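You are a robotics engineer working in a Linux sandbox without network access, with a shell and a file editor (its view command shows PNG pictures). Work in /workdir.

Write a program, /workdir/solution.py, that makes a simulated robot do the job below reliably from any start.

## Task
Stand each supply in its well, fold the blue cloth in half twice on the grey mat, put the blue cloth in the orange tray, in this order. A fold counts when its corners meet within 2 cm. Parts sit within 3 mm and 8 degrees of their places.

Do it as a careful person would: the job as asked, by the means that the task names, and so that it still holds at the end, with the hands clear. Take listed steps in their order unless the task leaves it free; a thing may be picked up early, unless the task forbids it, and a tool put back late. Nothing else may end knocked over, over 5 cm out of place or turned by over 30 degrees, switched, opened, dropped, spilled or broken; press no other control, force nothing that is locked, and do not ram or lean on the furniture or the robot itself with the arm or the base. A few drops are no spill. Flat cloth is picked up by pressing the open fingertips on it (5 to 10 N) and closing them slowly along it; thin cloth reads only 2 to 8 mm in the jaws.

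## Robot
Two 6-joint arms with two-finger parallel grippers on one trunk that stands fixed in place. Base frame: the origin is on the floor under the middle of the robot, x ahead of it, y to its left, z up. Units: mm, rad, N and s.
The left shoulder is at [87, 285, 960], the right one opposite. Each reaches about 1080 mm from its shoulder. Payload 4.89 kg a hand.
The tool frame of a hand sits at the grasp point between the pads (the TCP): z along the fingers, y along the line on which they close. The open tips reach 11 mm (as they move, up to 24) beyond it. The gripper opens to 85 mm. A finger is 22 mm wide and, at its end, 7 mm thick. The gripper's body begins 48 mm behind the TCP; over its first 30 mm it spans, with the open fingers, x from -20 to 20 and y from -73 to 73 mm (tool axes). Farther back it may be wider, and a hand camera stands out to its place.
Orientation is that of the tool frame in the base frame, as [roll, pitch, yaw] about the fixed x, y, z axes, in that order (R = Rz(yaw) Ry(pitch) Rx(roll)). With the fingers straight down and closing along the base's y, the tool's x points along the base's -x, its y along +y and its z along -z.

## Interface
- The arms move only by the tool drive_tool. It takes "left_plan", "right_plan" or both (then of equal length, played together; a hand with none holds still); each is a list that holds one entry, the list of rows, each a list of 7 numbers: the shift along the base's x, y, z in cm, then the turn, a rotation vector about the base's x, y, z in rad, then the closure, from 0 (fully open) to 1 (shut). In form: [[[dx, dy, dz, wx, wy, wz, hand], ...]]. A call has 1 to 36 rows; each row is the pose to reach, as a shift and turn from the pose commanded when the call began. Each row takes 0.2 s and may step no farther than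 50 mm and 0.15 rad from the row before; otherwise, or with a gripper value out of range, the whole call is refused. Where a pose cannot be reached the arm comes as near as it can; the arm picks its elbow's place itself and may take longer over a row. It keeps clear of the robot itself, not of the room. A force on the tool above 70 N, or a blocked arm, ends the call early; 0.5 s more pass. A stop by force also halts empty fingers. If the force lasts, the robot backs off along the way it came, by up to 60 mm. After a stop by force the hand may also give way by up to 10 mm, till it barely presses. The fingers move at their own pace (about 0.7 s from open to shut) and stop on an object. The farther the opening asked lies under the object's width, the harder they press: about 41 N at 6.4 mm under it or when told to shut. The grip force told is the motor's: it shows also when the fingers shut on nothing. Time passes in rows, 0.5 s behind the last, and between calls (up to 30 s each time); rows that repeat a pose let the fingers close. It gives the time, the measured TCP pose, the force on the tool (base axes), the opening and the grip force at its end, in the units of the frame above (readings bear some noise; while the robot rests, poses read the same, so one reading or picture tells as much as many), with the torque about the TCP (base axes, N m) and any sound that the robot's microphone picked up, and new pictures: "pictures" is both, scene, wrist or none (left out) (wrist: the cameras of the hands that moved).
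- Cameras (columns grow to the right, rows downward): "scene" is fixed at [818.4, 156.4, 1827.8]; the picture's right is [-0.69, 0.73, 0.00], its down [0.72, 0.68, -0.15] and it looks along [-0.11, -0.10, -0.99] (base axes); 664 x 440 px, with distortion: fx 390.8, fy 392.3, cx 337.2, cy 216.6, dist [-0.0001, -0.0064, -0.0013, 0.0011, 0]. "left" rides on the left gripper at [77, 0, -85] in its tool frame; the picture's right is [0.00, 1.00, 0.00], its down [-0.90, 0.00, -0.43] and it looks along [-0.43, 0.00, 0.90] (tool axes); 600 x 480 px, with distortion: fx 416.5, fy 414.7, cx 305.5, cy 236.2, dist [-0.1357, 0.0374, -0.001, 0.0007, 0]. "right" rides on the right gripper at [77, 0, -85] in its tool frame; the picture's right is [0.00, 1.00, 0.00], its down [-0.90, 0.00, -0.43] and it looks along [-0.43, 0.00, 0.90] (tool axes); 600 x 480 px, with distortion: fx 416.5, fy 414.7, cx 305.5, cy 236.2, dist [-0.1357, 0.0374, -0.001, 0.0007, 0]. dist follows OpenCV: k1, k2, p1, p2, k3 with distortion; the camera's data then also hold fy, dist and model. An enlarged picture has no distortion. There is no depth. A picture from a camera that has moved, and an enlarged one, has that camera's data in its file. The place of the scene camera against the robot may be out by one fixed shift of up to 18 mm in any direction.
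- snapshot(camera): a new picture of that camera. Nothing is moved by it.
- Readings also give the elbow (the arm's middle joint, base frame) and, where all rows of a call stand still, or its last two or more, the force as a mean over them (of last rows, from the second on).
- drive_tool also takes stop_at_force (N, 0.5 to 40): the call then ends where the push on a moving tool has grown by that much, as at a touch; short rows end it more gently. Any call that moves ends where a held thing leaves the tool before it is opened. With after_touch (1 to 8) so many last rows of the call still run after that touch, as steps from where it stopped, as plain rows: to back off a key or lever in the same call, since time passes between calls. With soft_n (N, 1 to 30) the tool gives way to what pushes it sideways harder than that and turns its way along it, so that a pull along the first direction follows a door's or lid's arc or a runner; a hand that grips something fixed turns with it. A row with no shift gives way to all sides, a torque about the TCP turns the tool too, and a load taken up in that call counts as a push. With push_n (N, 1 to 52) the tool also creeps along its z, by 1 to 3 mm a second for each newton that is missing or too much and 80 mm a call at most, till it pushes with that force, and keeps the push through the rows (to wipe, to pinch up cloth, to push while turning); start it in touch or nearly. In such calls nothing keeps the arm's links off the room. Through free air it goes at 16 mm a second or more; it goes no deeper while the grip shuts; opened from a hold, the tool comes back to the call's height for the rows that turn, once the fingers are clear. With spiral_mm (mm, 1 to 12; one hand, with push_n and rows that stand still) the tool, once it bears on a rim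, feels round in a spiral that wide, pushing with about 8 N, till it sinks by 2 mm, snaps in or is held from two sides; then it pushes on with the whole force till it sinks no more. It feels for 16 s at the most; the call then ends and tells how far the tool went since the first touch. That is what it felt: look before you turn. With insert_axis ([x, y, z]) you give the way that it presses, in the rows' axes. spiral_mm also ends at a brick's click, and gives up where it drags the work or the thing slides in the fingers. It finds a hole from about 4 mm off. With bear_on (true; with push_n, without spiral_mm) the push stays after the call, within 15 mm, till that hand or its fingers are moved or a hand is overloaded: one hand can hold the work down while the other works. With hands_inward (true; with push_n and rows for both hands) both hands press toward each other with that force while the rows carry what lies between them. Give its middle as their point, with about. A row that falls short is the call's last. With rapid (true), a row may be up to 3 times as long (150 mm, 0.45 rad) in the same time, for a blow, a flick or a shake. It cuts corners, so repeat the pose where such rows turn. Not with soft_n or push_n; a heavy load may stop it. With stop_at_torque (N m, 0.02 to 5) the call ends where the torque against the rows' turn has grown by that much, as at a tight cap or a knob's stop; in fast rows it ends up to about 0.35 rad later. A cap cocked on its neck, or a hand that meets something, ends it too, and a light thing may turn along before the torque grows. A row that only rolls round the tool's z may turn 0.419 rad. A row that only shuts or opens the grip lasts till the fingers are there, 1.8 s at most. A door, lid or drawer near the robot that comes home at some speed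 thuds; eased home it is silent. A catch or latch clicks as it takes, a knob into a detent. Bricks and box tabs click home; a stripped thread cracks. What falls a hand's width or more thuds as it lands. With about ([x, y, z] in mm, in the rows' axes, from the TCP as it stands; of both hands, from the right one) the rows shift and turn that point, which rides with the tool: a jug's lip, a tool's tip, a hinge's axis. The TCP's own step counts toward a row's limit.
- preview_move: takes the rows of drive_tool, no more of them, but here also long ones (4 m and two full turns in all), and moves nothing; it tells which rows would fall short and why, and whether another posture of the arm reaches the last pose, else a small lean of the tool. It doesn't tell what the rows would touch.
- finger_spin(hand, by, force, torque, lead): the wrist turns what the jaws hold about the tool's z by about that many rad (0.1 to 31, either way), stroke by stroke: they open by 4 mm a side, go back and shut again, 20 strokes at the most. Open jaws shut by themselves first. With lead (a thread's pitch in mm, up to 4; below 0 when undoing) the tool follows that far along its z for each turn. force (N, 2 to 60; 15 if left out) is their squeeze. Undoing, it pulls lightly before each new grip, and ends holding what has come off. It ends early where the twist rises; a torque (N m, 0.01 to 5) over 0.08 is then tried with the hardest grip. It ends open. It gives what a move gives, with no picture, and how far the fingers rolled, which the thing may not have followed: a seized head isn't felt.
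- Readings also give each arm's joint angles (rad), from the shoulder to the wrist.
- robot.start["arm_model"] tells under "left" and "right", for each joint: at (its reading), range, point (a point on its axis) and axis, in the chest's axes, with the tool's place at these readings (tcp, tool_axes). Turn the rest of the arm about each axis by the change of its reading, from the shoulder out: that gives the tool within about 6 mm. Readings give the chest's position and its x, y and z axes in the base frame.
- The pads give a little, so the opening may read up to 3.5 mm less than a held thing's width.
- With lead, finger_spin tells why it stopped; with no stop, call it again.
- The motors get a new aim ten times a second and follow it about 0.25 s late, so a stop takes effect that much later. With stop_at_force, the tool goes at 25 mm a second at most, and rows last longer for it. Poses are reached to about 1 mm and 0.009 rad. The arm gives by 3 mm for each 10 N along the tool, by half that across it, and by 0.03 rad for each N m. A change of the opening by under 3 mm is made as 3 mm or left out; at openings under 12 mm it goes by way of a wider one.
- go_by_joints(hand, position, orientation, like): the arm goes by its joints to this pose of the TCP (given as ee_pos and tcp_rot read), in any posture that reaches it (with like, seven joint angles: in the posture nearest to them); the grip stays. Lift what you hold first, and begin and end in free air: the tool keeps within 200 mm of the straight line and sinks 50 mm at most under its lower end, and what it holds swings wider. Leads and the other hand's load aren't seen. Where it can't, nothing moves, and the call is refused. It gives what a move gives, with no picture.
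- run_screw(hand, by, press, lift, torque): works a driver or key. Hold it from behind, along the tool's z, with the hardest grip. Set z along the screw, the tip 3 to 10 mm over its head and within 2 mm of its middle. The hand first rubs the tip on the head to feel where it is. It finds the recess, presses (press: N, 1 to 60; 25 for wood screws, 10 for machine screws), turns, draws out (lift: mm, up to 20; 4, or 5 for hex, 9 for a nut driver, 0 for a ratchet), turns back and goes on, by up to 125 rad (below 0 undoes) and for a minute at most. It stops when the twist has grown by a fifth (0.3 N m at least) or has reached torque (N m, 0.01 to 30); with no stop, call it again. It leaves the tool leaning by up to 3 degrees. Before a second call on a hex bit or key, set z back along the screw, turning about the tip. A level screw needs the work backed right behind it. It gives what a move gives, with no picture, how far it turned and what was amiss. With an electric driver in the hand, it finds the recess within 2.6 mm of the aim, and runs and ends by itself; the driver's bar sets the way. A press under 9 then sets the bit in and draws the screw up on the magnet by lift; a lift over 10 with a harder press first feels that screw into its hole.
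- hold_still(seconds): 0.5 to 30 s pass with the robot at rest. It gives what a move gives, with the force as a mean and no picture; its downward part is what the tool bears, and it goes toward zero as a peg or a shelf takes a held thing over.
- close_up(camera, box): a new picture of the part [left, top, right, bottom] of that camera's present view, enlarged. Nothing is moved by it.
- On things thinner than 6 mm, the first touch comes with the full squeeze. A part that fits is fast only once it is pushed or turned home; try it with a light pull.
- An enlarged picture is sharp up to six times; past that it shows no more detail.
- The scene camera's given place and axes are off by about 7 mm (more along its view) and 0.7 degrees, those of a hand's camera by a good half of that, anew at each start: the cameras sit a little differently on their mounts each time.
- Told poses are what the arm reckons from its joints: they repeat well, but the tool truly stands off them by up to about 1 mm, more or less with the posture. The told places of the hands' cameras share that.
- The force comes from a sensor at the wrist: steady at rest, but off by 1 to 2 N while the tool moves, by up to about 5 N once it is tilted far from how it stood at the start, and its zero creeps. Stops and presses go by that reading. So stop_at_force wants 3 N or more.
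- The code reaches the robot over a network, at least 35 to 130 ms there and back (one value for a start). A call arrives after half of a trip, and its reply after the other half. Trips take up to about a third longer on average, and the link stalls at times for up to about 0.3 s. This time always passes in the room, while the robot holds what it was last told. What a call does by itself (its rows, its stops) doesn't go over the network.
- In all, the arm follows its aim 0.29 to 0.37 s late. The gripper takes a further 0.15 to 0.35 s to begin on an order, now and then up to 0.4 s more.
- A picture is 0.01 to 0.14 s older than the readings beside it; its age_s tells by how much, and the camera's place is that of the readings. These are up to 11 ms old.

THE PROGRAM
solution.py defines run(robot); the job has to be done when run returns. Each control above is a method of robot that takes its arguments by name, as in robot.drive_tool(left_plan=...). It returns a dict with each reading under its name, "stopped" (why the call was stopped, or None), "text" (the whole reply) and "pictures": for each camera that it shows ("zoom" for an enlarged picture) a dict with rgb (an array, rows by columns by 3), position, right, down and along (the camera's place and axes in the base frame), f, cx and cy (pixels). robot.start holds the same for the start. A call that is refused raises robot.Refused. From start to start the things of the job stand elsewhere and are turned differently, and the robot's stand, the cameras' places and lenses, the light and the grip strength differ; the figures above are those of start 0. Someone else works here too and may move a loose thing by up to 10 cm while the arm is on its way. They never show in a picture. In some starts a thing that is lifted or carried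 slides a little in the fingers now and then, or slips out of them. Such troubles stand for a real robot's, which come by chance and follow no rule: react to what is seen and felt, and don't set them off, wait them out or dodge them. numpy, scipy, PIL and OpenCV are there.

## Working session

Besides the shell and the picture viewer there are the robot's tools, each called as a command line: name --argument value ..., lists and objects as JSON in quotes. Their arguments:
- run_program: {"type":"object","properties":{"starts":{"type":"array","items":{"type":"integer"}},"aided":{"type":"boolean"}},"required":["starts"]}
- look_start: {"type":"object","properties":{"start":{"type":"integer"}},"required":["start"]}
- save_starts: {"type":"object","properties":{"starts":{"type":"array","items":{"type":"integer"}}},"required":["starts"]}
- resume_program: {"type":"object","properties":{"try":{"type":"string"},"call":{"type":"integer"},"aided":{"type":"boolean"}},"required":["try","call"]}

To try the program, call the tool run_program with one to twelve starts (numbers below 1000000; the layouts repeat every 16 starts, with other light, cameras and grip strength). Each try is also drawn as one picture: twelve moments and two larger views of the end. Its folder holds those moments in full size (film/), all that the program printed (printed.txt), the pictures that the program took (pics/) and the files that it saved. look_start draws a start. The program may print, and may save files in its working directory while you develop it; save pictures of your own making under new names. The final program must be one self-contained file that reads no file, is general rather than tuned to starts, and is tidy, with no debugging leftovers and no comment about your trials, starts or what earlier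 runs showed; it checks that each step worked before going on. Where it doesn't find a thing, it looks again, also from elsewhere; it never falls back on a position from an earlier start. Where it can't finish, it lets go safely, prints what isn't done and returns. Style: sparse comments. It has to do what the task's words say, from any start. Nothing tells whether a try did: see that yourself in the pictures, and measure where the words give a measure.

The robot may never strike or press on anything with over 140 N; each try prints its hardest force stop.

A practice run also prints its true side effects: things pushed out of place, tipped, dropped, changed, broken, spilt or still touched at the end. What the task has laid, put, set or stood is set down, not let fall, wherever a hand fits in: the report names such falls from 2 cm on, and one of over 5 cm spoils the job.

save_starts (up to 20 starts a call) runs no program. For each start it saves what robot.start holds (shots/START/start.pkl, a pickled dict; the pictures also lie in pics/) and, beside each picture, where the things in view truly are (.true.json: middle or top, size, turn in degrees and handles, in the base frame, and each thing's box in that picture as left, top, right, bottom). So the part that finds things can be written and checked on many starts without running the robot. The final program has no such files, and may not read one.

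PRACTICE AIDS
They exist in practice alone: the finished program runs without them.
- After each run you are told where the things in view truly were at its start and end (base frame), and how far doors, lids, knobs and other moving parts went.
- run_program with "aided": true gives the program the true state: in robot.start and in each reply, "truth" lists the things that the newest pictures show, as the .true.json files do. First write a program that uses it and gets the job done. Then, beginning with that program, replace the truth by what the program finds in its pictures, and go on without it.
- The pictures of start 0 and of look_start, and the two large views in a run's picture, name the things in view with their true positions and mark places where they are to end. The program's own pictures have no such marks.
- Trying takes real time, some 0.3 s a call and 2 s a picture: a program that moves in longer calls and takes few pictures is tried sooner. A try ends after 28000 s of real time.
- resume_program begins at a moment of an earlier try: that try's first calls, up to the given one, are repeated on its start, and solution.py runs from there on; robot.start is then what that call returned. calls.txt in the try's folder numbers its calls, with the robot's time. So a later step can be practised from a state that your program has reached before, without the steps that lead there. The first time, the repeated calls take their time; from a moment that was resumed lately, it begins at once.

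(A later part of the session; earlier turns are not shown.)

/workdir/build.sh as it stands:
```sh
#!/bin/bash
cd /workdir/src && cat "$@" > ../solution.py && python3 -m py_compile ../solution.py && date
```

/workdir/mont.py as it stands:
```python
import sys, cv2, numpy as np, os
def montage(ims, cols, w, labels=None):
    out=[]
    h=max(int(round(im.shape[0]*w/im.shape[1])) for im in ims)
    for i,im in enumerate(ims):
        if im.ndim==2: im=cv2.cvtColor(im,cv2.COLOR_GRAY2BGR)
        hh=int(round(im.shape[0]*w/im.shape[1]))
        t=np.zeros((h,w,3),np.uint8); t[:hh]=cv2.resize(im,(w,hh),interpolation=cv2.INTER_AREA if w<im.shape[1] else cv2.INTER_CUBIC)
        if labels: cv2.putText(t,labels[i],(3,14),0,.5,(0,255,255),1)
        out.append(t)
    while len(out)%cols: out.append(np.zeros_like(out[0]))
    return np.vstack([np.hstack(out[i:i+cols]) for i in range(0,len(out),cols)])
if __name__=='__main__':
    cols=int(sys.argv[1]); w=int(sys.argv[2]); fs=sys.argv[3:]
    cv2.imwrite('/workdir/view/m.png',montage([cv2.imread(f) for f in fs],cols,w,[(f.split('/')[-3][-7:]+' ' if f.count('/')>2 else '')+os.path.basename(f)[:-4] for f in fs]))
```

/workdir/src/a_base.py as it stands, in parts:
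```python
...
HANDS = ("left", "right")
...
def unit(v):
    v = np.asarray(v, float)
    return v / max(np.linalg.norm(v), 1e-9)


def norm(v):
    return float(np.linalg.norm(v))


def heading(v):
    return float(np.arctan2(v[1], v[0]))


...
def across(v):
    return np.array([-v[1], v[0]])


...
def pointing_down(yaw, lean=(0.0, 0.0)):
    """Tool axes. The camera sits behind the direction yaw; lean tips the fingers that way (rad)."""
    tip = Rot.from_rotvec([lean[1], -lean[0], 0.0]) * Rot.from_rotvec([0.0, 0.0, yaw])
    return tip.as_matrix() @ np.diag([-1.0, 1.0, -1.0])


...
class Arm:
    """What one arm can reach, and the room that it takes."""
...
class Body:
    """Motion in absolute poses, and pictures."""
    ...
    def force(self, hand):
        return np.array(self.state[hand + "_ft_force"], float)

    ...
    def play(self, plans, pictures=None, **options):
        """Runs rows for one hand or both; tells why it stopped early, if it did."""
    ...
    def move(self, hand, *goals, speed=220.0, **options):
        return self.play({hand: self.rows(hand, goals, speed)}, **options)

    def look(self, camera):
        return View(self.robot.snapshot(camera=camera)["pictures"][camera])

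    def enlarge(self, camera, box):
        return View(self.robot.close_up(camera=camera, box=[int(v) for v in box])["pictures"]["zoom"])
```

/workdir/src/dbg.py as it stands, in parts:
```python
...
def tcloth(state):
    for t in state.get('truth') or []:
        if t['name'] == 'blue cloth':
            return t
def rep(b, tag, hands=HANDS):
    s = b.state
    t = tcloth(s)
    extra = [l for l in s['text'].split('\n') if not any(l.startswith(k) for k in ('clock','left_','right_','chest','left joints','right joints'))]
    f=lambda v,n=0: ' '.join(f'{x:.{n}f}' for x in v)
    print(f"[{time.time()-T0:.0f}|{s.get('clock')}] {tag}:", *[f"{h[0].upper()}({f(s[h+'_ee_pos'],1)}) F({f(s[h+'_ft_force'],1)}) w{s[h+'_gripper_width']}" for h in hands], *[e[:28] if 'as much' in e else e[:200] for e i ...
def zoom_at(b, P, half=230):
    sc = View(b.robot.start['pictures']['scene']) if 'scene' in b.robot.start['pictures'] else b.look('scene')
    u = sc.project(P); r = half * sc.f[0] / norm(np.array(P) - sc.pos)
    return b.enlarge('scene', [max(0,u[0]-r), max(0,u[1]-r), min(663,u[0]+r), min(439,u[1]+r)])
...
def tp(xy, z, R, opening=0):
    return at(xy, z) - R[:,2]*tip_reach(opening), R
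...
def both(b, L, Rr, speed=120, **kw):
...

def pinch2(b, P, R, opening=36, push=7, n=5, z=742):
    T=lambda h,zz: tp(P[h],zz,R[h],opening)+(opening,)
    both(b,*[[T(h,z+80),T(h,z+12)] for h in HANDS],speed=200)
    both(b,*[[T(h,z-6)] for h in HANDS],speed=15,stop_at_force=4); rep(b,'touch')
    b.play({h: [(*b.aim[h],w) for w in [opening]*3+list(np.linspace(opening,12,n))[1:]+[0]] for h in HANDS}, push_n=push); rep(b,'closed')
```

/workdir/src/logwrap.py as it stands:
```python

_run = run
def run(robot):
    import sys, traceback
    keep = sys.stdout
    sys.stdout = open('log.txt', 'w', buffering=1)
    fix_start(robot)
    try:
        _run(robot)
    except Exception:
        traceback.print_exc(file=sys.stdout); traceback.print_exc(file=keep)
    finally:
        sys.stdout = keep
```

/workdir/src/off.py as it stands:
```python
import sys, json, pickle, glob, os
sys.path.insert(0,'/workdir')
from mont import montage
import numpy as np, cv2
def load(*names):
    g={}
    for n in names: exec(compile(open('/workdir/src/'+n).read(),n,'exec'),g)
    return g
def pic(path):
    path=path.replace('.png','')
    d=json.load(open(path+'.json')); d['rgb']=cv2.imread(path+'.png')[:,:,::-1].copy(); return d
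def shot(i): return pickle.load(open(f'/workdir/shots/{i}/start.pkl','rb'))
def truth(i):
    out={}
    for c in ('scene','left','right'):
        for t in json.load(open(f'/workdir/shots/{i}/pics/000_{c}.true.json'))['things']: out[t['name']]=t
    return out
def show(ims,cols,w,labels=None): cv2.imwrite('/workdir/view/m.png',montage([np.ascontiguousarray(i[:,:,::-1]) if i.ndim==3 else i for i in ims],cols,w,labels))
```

View /workdir/view/m.png

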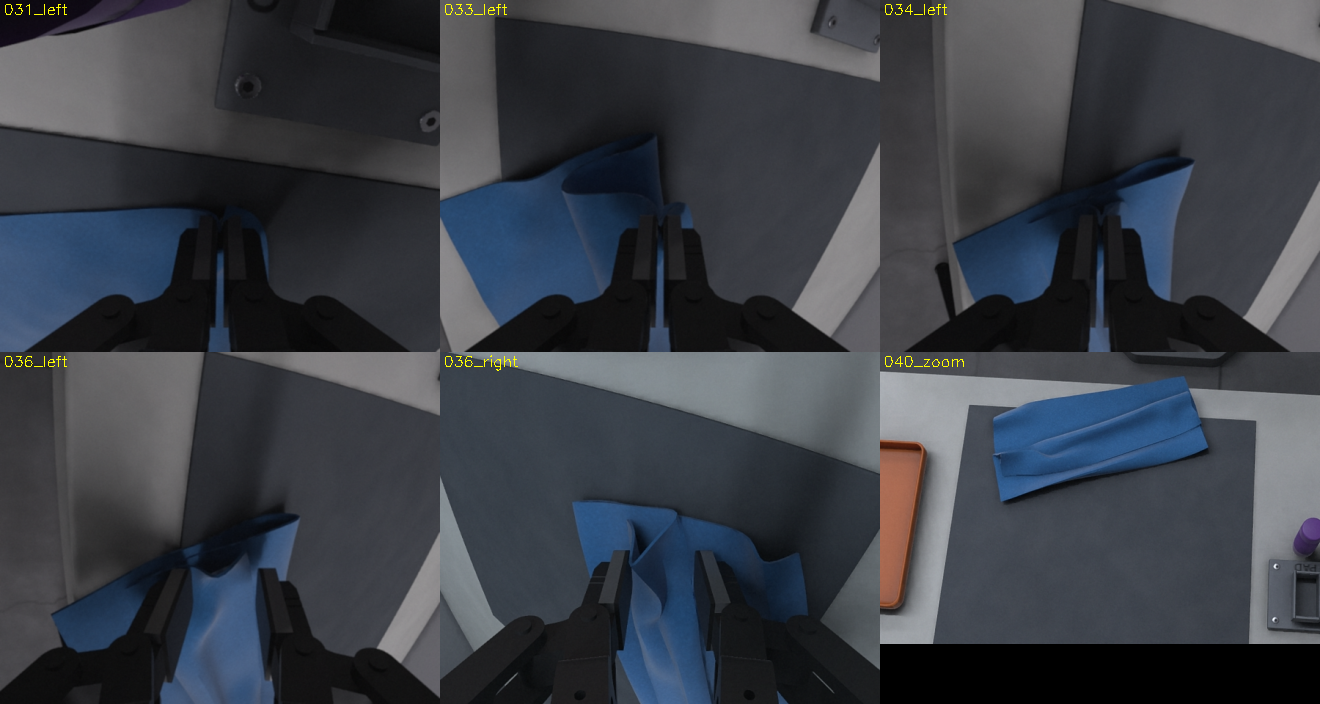

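```bash
cd /workdir
cat > src/exp.py <<'EOF'

def run(robot):
    b = Body(robot)
    b.state = robot.hold_still(seconds=.5)
    c = np.array(tcloth(b.state)['own_corners'])[:,:2]
    u = unit(c[0]-c[1]); d = across(u)   # u: right->left, d: far->near
    g, side, op = 24, 14, 32
    P = {'left': c[0]-u*side+d*g, 'right': c[1]+u*side+d*g}
    inw = {'left': -u, 'right': u}
    R = {h: pointing_down(heading(inw[h]), inw[h]*.0) for h in HANDS}
    pinch2(b,P,R,op)
    W = norm(P['left']-P['right'])-2
    sg={'left':1,'right':-1}; my=-60
    T = lambda h,x,z,l=0: tp([x,my+sg[h]*W/2],742+z,pointing_down(-sg[h]*1.5708,[l,0]))
    both(b,*[[tp(P[h]+d*40,850,R[h]),T(h,720,290),T(h,620,270)] for h in HANDS],pictures='wrist'); rep(b,'hang')
    both(b,*[[T(h,690,200),T(h,860,40,.15),T(h,900,5,.15)] for h in HANDS]); rep(b,'laid')
    both(b,[(None,None,op)],[(None,None,op)]); rep(b,'open')
    both(b,*[[T(h,900,80,.15)] for h in HANDS]); rep(b,'FLAT')
    zoom_at(b,[780,my,742],180)
    c = np.array(tcloth(b.state)['own_corners'])[:,:2]
    ml, mr = (c[0]+c[3])/2, (c[1]+c[2])/2
    u = unit(ml-mr); inw = {'left': -u, 'right': u}
    P = {'left': ml-u*side, 'right': mr+u*side}
    R = {h: pointing_down(heading(inw[h])) for h in HANDS}
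    pinch2(b,P,R,op); b.look('left')
    W = norm(P['left']-P['right'])-2
    both(b,*[[tp(P[h],742+145,R[h])] for h in HANDS],speed=80,pictures='wrist'); rep(b,'hang')
    both(b,*[[T(h,880,135,.1)] for h in HANDS],speed=80); rep(b,'hang')
    both(b,*[[T(h,800,90,.3)] for h in HANDS],speed=80,pictures='wrist'); rep(b,'sweep')
    both(b,*[[T(h,715,20,.7),T(h,700,9,.7)] for h in HANDS],speed=80,pictures='wrist'); rep(b,'laid')
    both(b,[(None,None,14)],[(None,None,14)]); rep(b,'open')
    both(b,*[[T(h,665,45,.7),T(h,660,120,.3),b.home[h]] for h in HANDS],speed=150); rep(b,'done')
    print(tcloth(b.state))
    zoom_at(b,[780,my,742],180)
EOF
./build.sh a_base.py dbg.py exp.py logwrap.py
```

```text
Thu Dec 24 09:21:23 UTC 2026
```

resume_program --try "005_start6" --call 17 --aided true

```text
start 6: the program ran to its end; ended at 95 s after 22 calls; force stops 0; side effects: none; picture: runs/007_start6/film.png
truly, at the start (base frame, mm): glue stick middle [797.0, 190.0, 784.0], turned -104.0 degrees; small alcohol bottle middle [690.0, 417.0, 792.0], turned -92.0 degrees; grease pot middle [694.0, 339.0, 768.0], turned -96.0 degrees; dust brush middle [646.0, 245.0, 779.0], turned -93.0 degrees; scouring block middle [785.0, 288.0, 770.0], turned -160.0 degrees; blue cloth middle [774.0, -30.0, 761.0], its own corners [[764.0, 78.0, 743.0], [785.0, -15.0, 743.0], [860.0, -85.0, 743.0], [682.0, -43.0, 743.0]], 30% lying open; grey mat top [815.0, -50.0, 742.0], turned -90.0 degrees; care tray top [800.0, -370.0, 744.0], turned -90.0 degrees; orange tray middle [800.0, -370.0, 751.0], turned -90.0 degrees
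truly, at the end (base frame, mm): glue stick middle [797.0, 190.0, 784.0], turned -104.0 degrees; small alcohol bottle middle [690.0, 417.0, 792.0], turned -92.0 degrees; grease pot middle [694.0, 339.0, 768.0], turned -96.0 degrees; dust brush middle [646.0, 245.0, 779.0], turned -93.0 degrees; scouring block middle [785.0, 288.0, 770.0], turned -160.0 degrees; blue cloth middle [761.0, -37.0, 749.0], its own corners [[814.0, 1.0, 743.0], [843.0, -148.0, 743.0], [773.0, -146.0, 743.0], [806.0, 23.0, 774.0]], 44% lying open; grey mat top [815.0, -50.0, 742.0], turned -90.0 degrees; care tray top [800.0, -370.0, 744.0], turned -90.0 degrees; orange tray middle [800.0, -370.0, 751.0], turned -90.0 degrees
```

```bash
cd /workdir; grep -v "min gap" runs/007_start6/log.txt; cd runs/007_start6/pics; python3 /workdir/mont.py 3 440 $(ls *_left.png | tail -4) $(ls *zoom.png | tail -2)
```

```text
[9|47.1] touch: L(822.7 98.5 767.4) F(0.4 0.3 1.7) w32.4 R(859.0 -122.1 767.6) F(-0.3 -0.6 0.8) w32.4 stopped in row 6 (left hand) ('844 116 743|884 -132 743|666 -175 745|607 53 741', 0.95, 760.0)
[41|55.2] closed: L(822.8 97.7 767.7) F(-0.9 0.2 7.8) w0.0 R(859.0 -121.9 768.1) F(0.7 -0.3 6.9) w2.3 ('836 113 743|875 -131 743|672 -183 743|611 55 741', 0.91, 756.0)
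[48|56.6] hang: L(799.9 95.3 822.9) F(0.2 -0.4 -0.5) w0.0 R(835.9 -125.4 823.1) F(0.3 0.1 0.3) w2.0 stopped in row 3 (left hand): the held thing left the tool; the commanded pose is now the measured one ('857 100 743|848 -134 785|671 -183 744|611 55 741', 0.88, 802.0)
[64|62.2] laid: L(896.6 51.1 770.4) F(0.4 0.4 0.0) w0.0 R(896.1 -170.5 770.2) F(0.3 0.0 -0.3) w0.4 stopped in row 22 (right hand): the held thing left the tool; the commanded pose is now the measured one ('815 -140 743|872 -167 743|693 -226 743|656 18 743', 0.62, 779.0)
[69|63.5] open: L(896.6 51.1 770.5) F(0.5 0.4 -0.2) w32.0 R(896.2 -170.2 771.0) F(1.4 -0.3 1.2) w32.0 ('816 -140 743|858 -162 749|694 -227 743|656 18 743', 0.6, 778.0)
[71|65.1] FLAT: L(896.3 50.2 845.4) F(0.1 1.1 -0.2) w32.0 R(896.5 -170.4 845.5) F(0.4 -0.1 -0.9) w32.0 ('816 -140 743|863 -162 746|694 -227 743|656 18 743', 0.62, 778.0)
[84|69.3] touch: L(740.9 -74.0 768.9) F(0.8 0.1 1.9) w32.0 R(774.3 -181.1 767.6) F(0.6 0.2 0.1) w32.0 stopped in row 6 (left hand) ('815 -139 743|868 -161 743|694 -227 743|659 17 743', 0.6, 771.0)
[116|77.5] closed: L(739.6 -75.0 768.5) F(-0.9 -1.1 7.4) w2.0 R(774.7 -180.8 768.0) F(0.9 0.1 7.2) w2.9 ('810 -140 743|865 -162 743|718 -230 743|656 10 743', 0.56, 772.0)
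[131|80.1] hang: L(740.2 -74.0 907.4) F(0.9 -0.1 -0.4) w2.0 R(774.0 -181.4 906.7) F(0.1 0.2 -0.6) w2.9 ('749 -65 743|778 -204 747|786 -208 814|735 -11 780', 0.18, 900.0)
[142|82.9] hang: L(878.1 -4.3 896.9) F(0.5 0.9 -0.5) w2.0 R(877.1 -115.9 896.9) F(0.1 -0.2 -1.0) w2.9 ('842 -1 743|866 -151 750|880 -145 803|909 35 767', 0.17, 890.0)
[155|85.0] sweep: L(793.6 -4.5 851.5) F(1.6 1.6 0.2) w2.0 R(793.4 -115.1 851.5) F(0.2 -0.7 -1.0) w2.9 ('842 0 743|862 -151 743|806 -145 759|883 25 757', 0.26, 845.0)
[171|87.9] laid: L(685.3 -4.2 766.3) F(2.5 3.3 0.0) w2.0 R(684.4 -115.1 765.9) F(1.6 -1.9 -2.8) w2.3 ('815 2 743|843 -147 743|773 -146 743|803 22 774', 0.42, 774.0)
[176|89.4] open: L(685.0 -4.2 766.8) F(2.5 3.6 2.3) w14.0 R(684.5 -115.2 766.6) F(1.6 -1.3 0.0) w14.4 ('814 1 743|843 -148 743|773 -147 743|807 23 773', 0.43, 773.0)
[184|94.4] done: L(617.0 432.3 1073.9) F(1.3 -0.1 0.0) w14.0 R(527.4 -184.3 1013.3) F(0.0 -0.3 -0.3) w14.4 ('814 1 743|843 -148 743|773 -146 743|806 23 774', 0.44, 774.0)
{'name': 'blue cloth', 'centre': [761.0, -37.0, 749.0], 'corners': [[683.0, -140.0, 751.0], [843.0, -148.0, 743.0], [816.0, 53.0, 749.0], [695.0, 23.0, 757.0]], 'top_z': 774.0, 'own_corners': [[814.0, 1.0, 743.0], [843.0, -148.0, 743.0], [773.0, -146.0, 743.0], [806.0, 23.0, 774.0]], 'lies_open': 0.44}
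```

View /workdir/view/m.png

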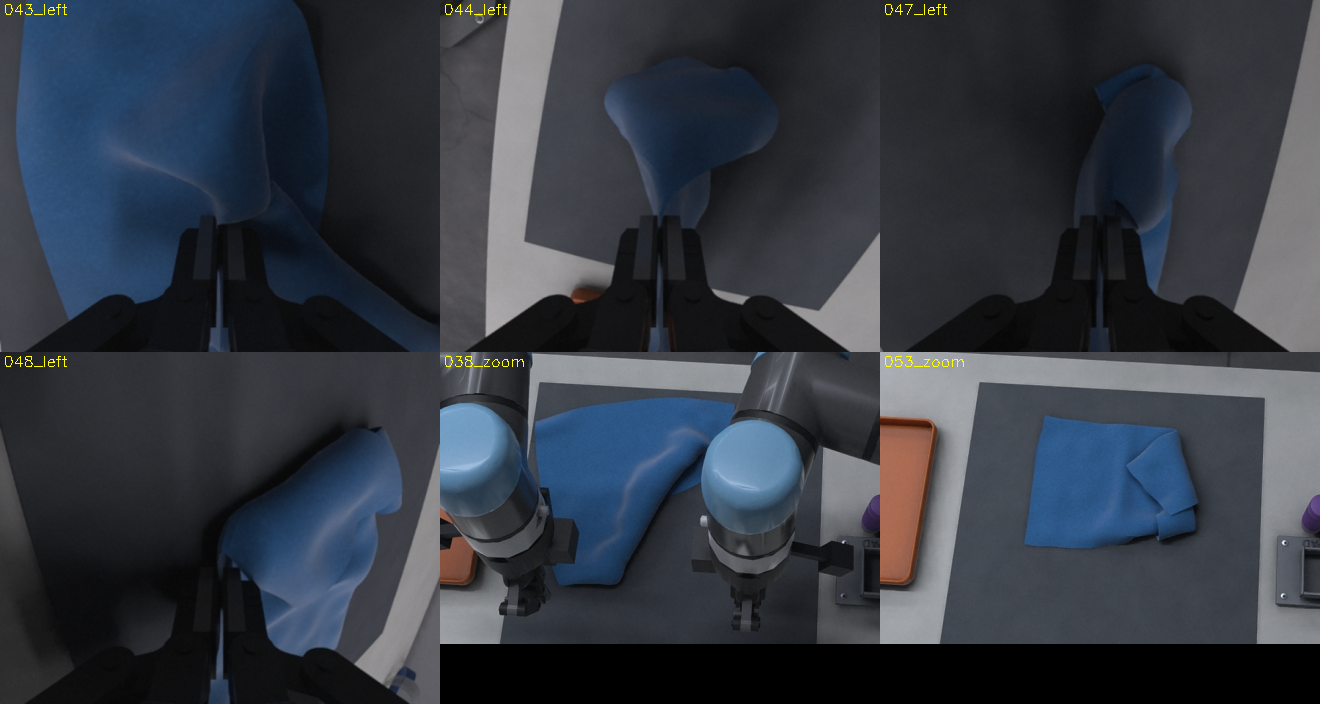

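```bash
cd /workdir && cat > src/exp.py <<'EOF'

def run(robot):
    b = Body(robot)
    b.state = robot.hold_still(seconds=.5)
    h='left'
    for op,push,step in ((50,7,4),(50,7,50),(50,10,6),(62,7,6),(42,10,6),(50,4,6)):
        c = np.array(tcloth(b.state)['own_corners'])[:,:2]
        d = unit(c[3]-c[0]); inw = across(d)
        P = (c[0]+c[3])/2 + inw*14
        R = pointing_down(heading(inw))
        b.move(h, tp(P,800,R,op)+(op,), tp(P,750,R,op))
        b.move(h, tp(P,736,R,op), speed=15, stop_at_force=4); rep(b,f'--- {op} {push} {step} touch',[h])
        b.play({h: [(*b.aim[h],op)]*3}, push_n=push); rep(b,'pushed',[h])
        b.play({h: [(*b.aim[h],w) for w in list(np.arange(op,11,-step))[1:]+[0]]}, push_n=push); rep(b,'closed',[h])
        c2 = np.array(tcloth(b.state)['own_corners'])[:,:2]
        print('   gathered', (c2[0]-c[0])@d, (c[3]-c2[3])@d, 'len', norm(c[3]-c[0]))
        b.enlarge(h,[200,220,410,388])
        b.play({h: [(*b.aim[h],w) for w in (20,35,op+4)]}, push_n=3); rep(b,'opened',[h])
        b.move(h, tp(P,770,R,op))
    zoom_at(b,[760,-30,742],150)
EOF
./build.sh a_base.py dbg.py exp.py logwrap.py
```

```text
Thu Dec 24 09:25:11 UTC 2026
```

resume_program --try "005_start6" --call 17 --aided true

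```text
start 6: the program ran to its end; ended at 133 s after 45 calls; force stops 0; side effects: none; picture: runs/008_start6/film.png
truly, at the start (base frame, mm): glue stick middle [797.0, 190.0, 784.0], turned -104.0 degrees; small alcohol bottle middle [690.0, 417.0, 792.0], turned -92.0 degrees; grease pot middle [694.0, 339.0, 768.0], turned -96.0 degrees; dust brush middle [646.0, 245.0, 779.0], turned -93.0 degrees; scouring block middle [785.0, 288.0, 770.0], turned -160.0 degrees; blue cloth middle [774.0, -30.0, 761.0], its own corners [[764.0, 78.0, 743.0], [785.0, -15.0, 743.0], [860.0, -85.0, 743.0], [682.0, -43.0, 743.0]], 30% lying open; grey mat top [815.0, -50.0, 742.0], turned -90.0 degrees; care tray top [800.0, -370.0, 744.0], turned -90.0 degrees; orange tray middle [800.0, -370.0, 751.0], turned -90.0 degrees
truly, at the end (base frame, mm): glue stick middle [797.0, 190.0, 784.0], turned -104.0 degrees; small alcohol bottle middle [690.0, 417.0, 792.0], turned -92.0 degrees; grease pot middle [694.0, 339.0, 768.0], turned -96.0 degrees; dust brush middle [646.0, 245.0, 779.0], turned -93.0 degrees; scouring block middle [785.0, 288.0, 770.0], turned -160.0 degrees; blue cloth middle [755.0, -16.0, 745.0], its own corners [[857.0, 122.0, 743.0], [885.0, -123.0, 743.0], [645.0, -144.0, 743.0], [641.0, 97.0, 743.0]], 90% lying open; grey mat top [815.0, -50.0, 742.0], turned -90.0 degrees; care tray top [800.0, -370.0, 744.0], turned -90.0 degrees; orange tray middle [800.0, -370.0, 751.0], turned -90.0 degrees
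```

```bash
cd /workdir; grep -v "min gap" runs/008_start6/log.txt | cut -c1-150; cd runs/008_start6/pics; python3 /workdir/mont.py 3 440 $(ls *zoom.png | tail -7 | head -6)
```

```text
[9|46.4] --- 50 7 4 touch: L(729.4 70.9 764.8) F(0.5 -0.3 1.2) w50.4 stopped in row 4 (left hand) ('844 116 743|884 -132 743|666 -175 745|607 53 741',
[13|47.8] pushed: L(729.6 70.9 764.5) F(-0.3 0.3 6.2) w50.4 ('844 116 743|884 -132 743|666 -175 745|607 53 741', 0.95, 760.0)
[41|57.3] closed: L(729.7 70.1 767.8) F(-2.1 0.5 8.7) w4.3 ('827 119 743|885 -128 743|659 -170 746|622 67 741', 0.9, 761.0)
   gathered 15.658737148541057 18.0931814396033 len 245.2305038122297
[50|59.5] opened: L(729.7 71.1 766.0) F(0.4 0.2 0.1) w54.0 ('852 113 743|885 -132 743|661 -170 745|610 62 741', 0.95, 760.0)
[57|63.3] --- 50 7 50 touch: L(733.7 73.6 764.8) F(0.6 0.3 1.7) w50.4 stopped in row 5 (left hand) ('852 113 743|885 -132 743|661 -170 745|610 62 741'
[61|64.7] pushed: L(733.8 73.6 764.5) F(-0.6 0.8 7.0) w50.4 ('852 113 743|885 -132 743|661 -170 745|610 62 741', 0.95, 760.0)
[76|70.4] closed: L(733.9 72.9 767.9) F(-2.1 0.4 7.6) w3.6 ('834 119 743|885 -131 743|656 -167 748|627 72 741', 0.91, 762.0)
   gathered 16.375837993051185 18.696759229597205 len 247.315587862957
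[82|72.6] opened: L(733.4 73.7 764.8) F(-0.1 -0.2 0.1) w54.4 ('858 112 743|885 -133 743|658 -167 746|614 66 741', 0.95, 761.0)
[89|76.4] --- 50 10 6 touch: L(738.9 74.7 764.9) F(0.4 -0.7 1.8) w49.7 stopped in row 5 (left hand) ('858 112 743|885 -133 743|658 -167 746|614 66 741
[93|77.7] pushed: L(739.2 74.7 764.5) F(-1.4 0.6 10.5) w50.4 ('858 112 743|885 -133 743|658 -167 746|614 66 741', 0.95, 761.0)
[115|85.5] closed: L(738.9 74.7 768.0) F(-1.4 -1.2 9.9) w4.0 ('840 119 743|885 -132 743|652 -162 747|633 79 743', 0.9, 758.0)
   gathered 16.391580253245827 21.079491657368223 len 248.2982078066614
[123|87.7] opened: L(738.3 74.8 764.4) F(0.9 -0.7 0.3) w54.7 ('864 112 743|885 -135 743|653 -163 743|618 71 741', 0.95, 756.0)
[130|91.5] --- 62 7 6 touch: L(743.6 77.8 762.2) F(0.1 0.2 1.7) w62.8 stopped in row 5 (left hand) ('864 111 743|885 -135 743|653 -163 743|618 71 741'
[134|92.9] pushed: L(743.7 77.7 761.9) F(-0.8 0.5 6.0) w63.2 ('864 111 743|885 -135 743|653 -163 743|618 71 741', 0.95, 756.0)
[161|102.0] closed: L(744.1 77.5 767.9) F(-1.1 0.2 7.2) w3.6 ('824 130 743|880 -117 743|651 -142 743|656 92 743', 0.81, 767.0)
   gathered 36.49657518178931 40.93534783903396 len 249.39326374222702
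[169|104.4] opened: L(743.9 77.3 763.9) F(0.1 -0.3 0.3) w66.8 ('853 125 743|882 -121 743|653 -147 743|637 93 743', 0.89, 764.0)
[175|108.2] --- 42 10 6 touch: L(747.1 95.7 766.0) F(0.7 -0.1 1.4) w41.6 stopped in row 5 (left hand) ('853 125 743|882 -121 743|653 -147 743|637 93 7
[179|109.6] pushed: L(747.5 95.6 765.6) F(-1.7 1.2 10.5) w42.5 ('853 125 743|882 -121 743|653 -147 743|637 93 743', 0.89, 763.0)
[196|114.8] closed: L(747.0 95.3 767.9) F(0.4 -1.1 9.7) w9.5 ('837 129 743|882 -121 743|651 -146 743|648 98 743', 0.87, 765.0)
   gathered 15.241060753304083 11.61398139133989 len 218.3575050232989
[205|117.0] opened: L(746.9 95.6 765.5) F(0.4 0.5 1.9) w46.1 ('857 123 743|883 -122 743|652 -148 743|631 91 743', 0.92, 759.0)
[211|120.9] --- 50 4 6 touch: L(746.0 93.5 764.9) F(0.0 -0.5 2.2) w50.0 stopped in row 5 (left hand) ('858 123 743|883 -122 743|652 -148 743|630 91 74
[214|122.2] pushed: L(746.0 93.5 764.7) F(-0.5 -0.3 4.6) w50.0 ('858 123 743|883 -122 743|652 -148 743|630 91 743', 0.93, 759.0)
[232|129.4] closed: L(746.1 92.9 768.0) F(-0.9 0.2 5.2) w3.2 ('832 129 743|885 -120 743|644 -143 743|656 100 743', 0.85, 772.0)
   gathered 24.91371163571482 26.998541061297647 len 230.23466289853056
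[239|131.6] opened: L(746.2 93.5 764.6) F(0.3 -0.6 0.5) w54.4 ('857 122 743|885 -123 743|645 -144 743|641 97 743', 0.9, 763.0)
```

View /workdir/view/m.png

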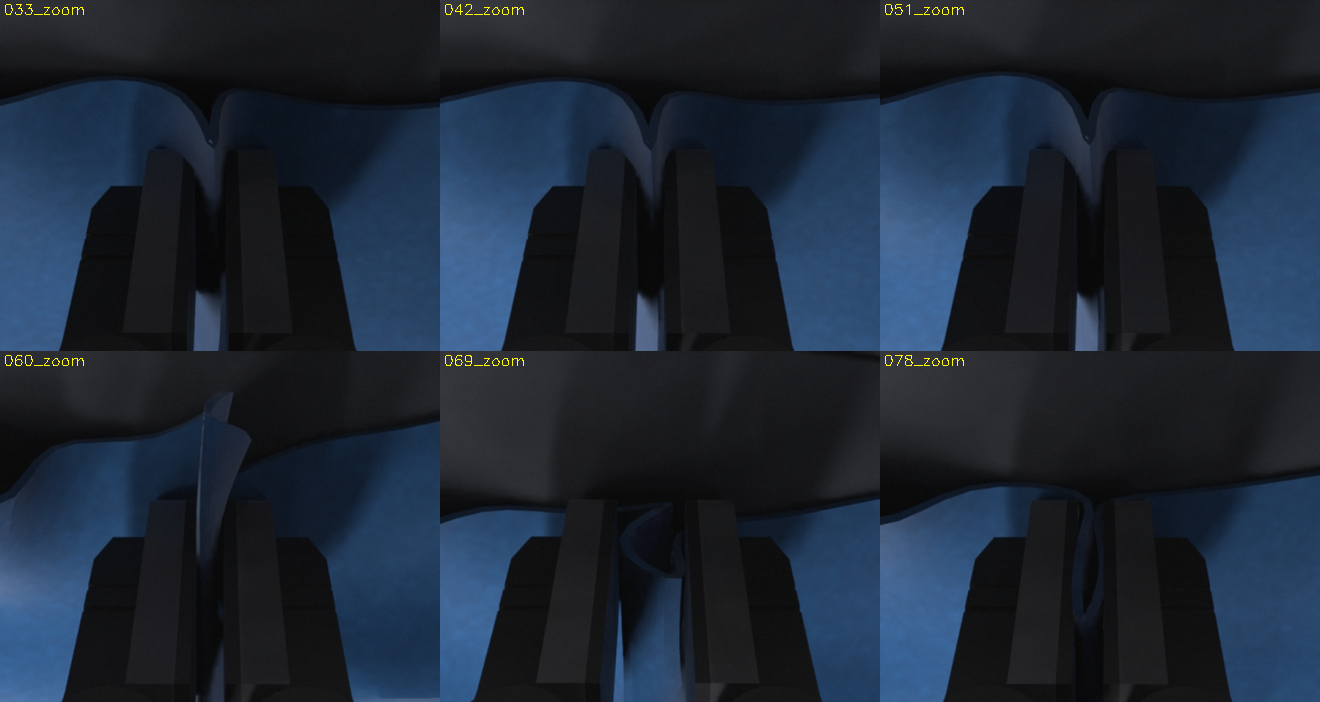

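```bash
cd /workdir && python3 - <<'EOF'
s=open('src/dbg.py').read()
a=s.index('def pinch2(')
s=s[:a]+'''def pinch2(b, P, R, opening=50, push=7, z=742):
    T=lambda h,zz: tp(P[h],zz,R[h],opening)+(opening,)
    both(b,*[[T(h,z+60),T(h,z+10)] for h in HANDS],speed=200)
    both(b,*[[T(h,z-6)] for h in HANDS],speed=15,stop_at_force=4); rep(b,'touch')
    b.play({h: [(*b.aim[h],w) for w in [opening]*3+[opening*.7,opening*.4,0]] for h in HANDS}, push_n=push); rep(b,'closed')
def unpinch2(b, opening=50):
    b.play({h: [(*b.aim[h],w) for w in [0,0,20,35,opening]] for h in HANDS}, push_n=3); rep(b,'opened')
'''
open('src/dbg.py','w').write(s)
EOF
cat > src/exp.py <<'EOF'

def run(robot):
    b = Body(robot)
    b.state = robot.hold_still(seconds=.5)
    c = np.array(tcloth(b.state)['own_corners'])[:,:2]
    u = unit(c[3]-c[2]); d = across(u)   # u: right->left, d: far->near
    g, side, op = 33, 14, 50
    P = {'left': c[3]-u*side-d*g, 'right': c[2]+u*side-d*g}
    inw = {'left': -u, 'right': u}
    R = {h: pointing_down(heading(inw[h]), inw[h]*.0) for h in HANDS}
    pinch2(b,P,R,op)
    W = norm(P['left']-P['right'])-4
    sg={'left':1,'right':-1}; my=-60
    T = lambda h,x,z,l=0: tp([x,my+sg[h]*W/2],742+z,pointing_down(-sg[h]*1.5708,[l,0]))
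    both(b,*[[tp(P[h]-d*60,850,R[h]),T(h,800,260)] for h in HANDS],pictures='wrist'); rep(b,'hang')
    for i in range(6):
        W+=4
        both(b,*[[T(h,800,260)]*3 for h in HANDS]); rep(b,f'W{W}')
        if b.force('right')[1]-b.force('left')[1]>3.5: break
    W-=3
    both(b,*[[T(h,950,240,.4)] for h in HANDS]); rep(b,'out')
    both(b,*[[T(h,900,170,.3),T(h,740,35),T(h,690,5)] for h in HANDS]); rep(b,'laid')
    unpinch2(b,op)
    both(b,*[[T(h,690,60)] for h in HANDS]); rep(b,'FLAT')
    zoom_at(b,[780,my,742],180)
    c = np.array(tcloth(b.state)['own_corners'])[:,:2]
    ml, mr = (c[0]+c[3])/2, (c[1]+c[2])/2
    u = unit(ml-mr); inw = {'left': -u, 'right': u}
    P = {'left': ml-u*side, 'right': mr+u*side}
    R = {h: pointing_down(heading(inw[h])) for h in HANDS}
    pinch2(b,P,R,op); b.look('left')
    W = norm(P['left']-P['right'])-2
    both(b,*[[tp(P[h],742+135,R[h])] for h in HANDS],speed=80,pictures='wrist'); rep(b,'hang')
    both(b,*[[T(h,880,120,.1)] for h in HANDS],speed=80); rep(b,'hang')
    both(b,*[[T(h,800,75,.3)] for h in HANDS],speed=80,pictures='wrist'); rep(b,'sweep')
    both(b,*[[T(h,730,20,.7),T(h,710,9,.7)] for h in HANDS],speed=80,pictures='wrist'); rep(b,'laid')
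    both(b,[(None,None,14)],[(None,None,14)]); rep(b,'open')
    both(b,*[[T(h,675,45,.7),T(h,660,120,.3),b.home[h]] for h in HANDS],speed=150); rep(b,'done')
    print(tcloth(b.state))
    zoom_at(b,[780,my,742],180)
EOF
./build.sh a_base.py dbg.py exp.py logwrap.py
```

```text
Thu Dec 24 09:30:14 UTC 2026
```

resume_program --try "005_start6" --call 17 --aided true

```text
start 6: the program ran to its end; ended at 101 s after 26 calls; force stops 0; side effects: none; picture: runs/009_start6/film.png
truly, at the start (base frame, mm): glue stick middle [797.0, 190.0, 784.0], turned -104.0 degrees; small alcohol bottle middle [690.0, 417.0, 792.0], turned -92.0 degrees; grease pot middle [694.0, 339.0, 768.0], turned -96.0 degrees; dust brush middle [646.0, 245.0, 779.0], turned -93.0 degrees; scouring block middle [785.0, 288.0, 770.0], turned -160.0 degrees; blue cloth middle [774.0, -30.0, 761.0], its own corners [[764.0, 78.0, 743.0], [785.0, -15.0, 743.0], [860.0, -85.0, 743.0], [682.0, -43.0, 743.0]], 30% lying open; grey mat top [815.0, -50.0, 742.0], turned -90.0 degrees; care tray top [800.0, -370.0, 744.0], turned -90.0 degrees; orange tray middle [800.0, -370.0, 751.0], turned -90.0 degrees
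truly, at the end (base frame, mm): glue stick middle [797.0, 190.0, 784.0], turned -104.0 degrees; small alcohol bottle middle [690.0, 417.0, 792.0], turned -92.0 degrees; grease pot middle [694.0, 339.0, 768.0], turned -96.0 degrees; dust brush middle [646.0, 245.0, 779.0], turned -93.0 degrees; scouring block middle [785.0, 288.0, 770.0], turned -160.0 degrees; blue cloth middle [734.0, -51.0, 748.0], its own corners [[798.0, 46.0, 749.0], [748.0, -191.0, 743.0], [763.0, -162.0, 743.0], [798.0, 82.0, 743.0]], 46% lying open; grey mat top [815.0, -50.0, 742.0], turned -90.0 degrees; care tray top [800.0, -370.0, 744.0], turned -90.0 degrees; orange tray middle [800.0, -370.0, 751.0], turned -90.0 degrees
```

```bash
cd /workdir; grep -v "min gap" runs/009_start6/log.txt; cd runs/009_start6/pics; python3 /workdir/mont.py 3 440 $(ls *_left.png | tail -4) $(ls *zoom.png | tail -2)
```

```text
[13|47.2] touch: L(642.9 47.8 764.7) F(0.1 0.1 1.7) w50.4 R(695.8 -153.3 765.3) F(-0.5 -0.4 1.8) w50.4 stopped in row 5 (right hand ('844 116 743|884 -132 743|667 -174 743|606 53 741', 0.95, 756.0)
[44|54.8] closed: L(643.3 47.4 767.8) F(-1.9 -0.6 7.9) w3.6 R(696.6 -152.8 768.0) F(0.7 0.0 7.2) w2.9 ('822 115 743|868 -134 743|684 -169 743|613 43 741', 0.85, 759.0)
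[63|58.3] hang: L(799.9 42.0 1022.6) F(0.5 -0.4 0.3) w2.9 R(799.4 -162.3 1021.8) F(-0.1 0.2 -0.4) w2.9 ('782 63 809|800 -185 826|799 -180 957|797 44 968', 0.12, 1014.0)
[67|59.7] W207.762592452662: L(799.5 44.1 1022.3) F(0.4 -0.5 0.2) w2.9 R(799.5 -163.8 1022.3) F(-0.3 0.8 -0.5) w2.9 ('793 62 808|804 -186 827|801 -181 957|797 46 968', 0.11, 1013.0)
[71|61.1] W211.762592452662: L(799.5 46.2 1022.3) F(0.5 -1.1 0.5) w2.9 R(799.6 -165.8 1022.0) F(0.4 0.5 0.2) w2.9 ('795 62 809|802 -186 826|800 -182 956|795 48 968', 0.11, 1013.0)
[76|62.4] W215.762592452662: L(799.4 47.7 1022.4) F(0.6 -2.4 0.8) w2.9 R(799.9 -167.4 1021.9) F(0.3 2.0 -0.1) w2.9 ('801 63 812|801 -186 826|798 -184 956|791 51 968', 0.12, 1013.0)
[85|64.5] out: L(940.6 46.8 999.9) F(0.9 1.4 -0.3) w2.9 R(939.9 -166.8 999.7) F(0.7 0.3 -1.7) w2.9 ('947 60 792|958 -186 809|956 -184 936|948 51 946', 0.12, 991.0)
[100|68.4] laid: L(689.6 46.0 768.5) F(1.3 -1.0 2.7) w2.9 R(690.1 -166.1 769.0) F(1.2 0.6 3.4) w2.9 ('881 59 743|862 -193 743|733 -181 743|659 48 743', 0.77, 759.0)
[112|71.6] opened: L(688.9 46.9 765.0) F(0.3 -0.1 0.5) w50.0 R(689.4 -166.8 766.0) F(-0.5 -0.2 2.3) w50.4 ('880 60 743|863 -192 743|754 -177 744|644 45 743', 0.75, 762.0)
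[114|72.9] FLAT: L(689.9 46.4 825.7) F(0.2 -0.4 -0.2) w50.0 R(690.0 -166.7 824.9) F(-0.8 0.1 -0.6) w50.4 ('880 60 743|863 -192 743|753 -177 745|646 44 743', 0.75, 762.0)
[121|76.3] touch: L(766.0 38.2 764.9) F(0.0 -0.6 1.6) w50.0 R(805.6 -170.3 765.4) F(0.1 -0.3 1.4) w50.8 stopped in row 5 (right hand ('880 60 743|863 -192 743|753 -177 745|646 44 743', 0.76, 762.0)
[149|84.3] closed: L(766.4 37.6 767.9) F(1.2 -1.8 6.7) w2.3 R(805.7 -170.1 768.2) F(1.4 0.1 6.4) w2.9 ('857 60 743|846 -195 743|752 -172 743|659 50 743', 0.63, 762.0)
[165|86.9] hang: L(765.4 38.7 896.1) F(0.6 -1.1 -0.2) w2.3 R(805.3 -171.2 896.1) F(-0.2 0.6 -0.8) w2.9 ('777 36 774|809 -193 830|755 -163 743|754 71 765', 0.21, 889.0)
[175|89.3] hang: L(876.6 45.7 880.8) F(1.1 0.4 0.5) w2.3 R(876.9 -165.8 880.4) F(-0.1 0.2 -0.4) w2.9 ('886 44 758|888 -189 818|790 -143 743|884 76 748', 0.29, 874.0)
[187|91.4] sweep: L(792.7 45.5 835.5) F(1.5 1.3 -0.1) w2.3 R(793.1 -166.2 835.1) F(0.7 0.2 -0.7) w2.9 ('871 45 747|825 -190 784|783 -149 743|868 75 743', 0.29, 829.0)
[206|94.0] laid: L(694.1 45.9 765.0) F(3.2 3.0 1.1) w2.3 R(695.3 -166.0 769.7) F(4.0 -0.9 7.0) w2.9 ('809 44 749|745 -190 745|770 -163 743|817 77 743', 0.44, 767.0)
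[217|96.2] open: L(694.1 46.0 765.9) F(2.5 3.5 2.7) w13.7 R(695.1 -166.0 770.9) F(2.2 -1.3 -1.0) w13.7 ('813 40 749|754 -191 743|767 -163 743|818 77 743', 0.46, 767.0)
[225|101.0] done: L(615.5 431.8 1072.0) F(0.6 -0.6 -0.2) w13.7 R(527.8 -184.5 1012.6) F(0.0 0.0 -0.1) w14.0 ('798 46 749|748 -191 743|763 -162 743|798 82 743', 0.46, 767.0)
{'name': 'blue cloth', 'centre': [734.0, -51.0, 748.0], 'corners': [[682.0, -172.0, 743.0], [793.0, -161.0, 743.0], [798.0, 82.0, 743.0], [675.0, 73.0, 746.0]], 'top_z': 767.0, 'own_corners': [[798.0, 46.0, 749.0], [748.0, -191.0, 743.0], [763.0, -162.0, 743.0], [798.0, 82.0, 743.0]], 'lies_open': 0.46}
```

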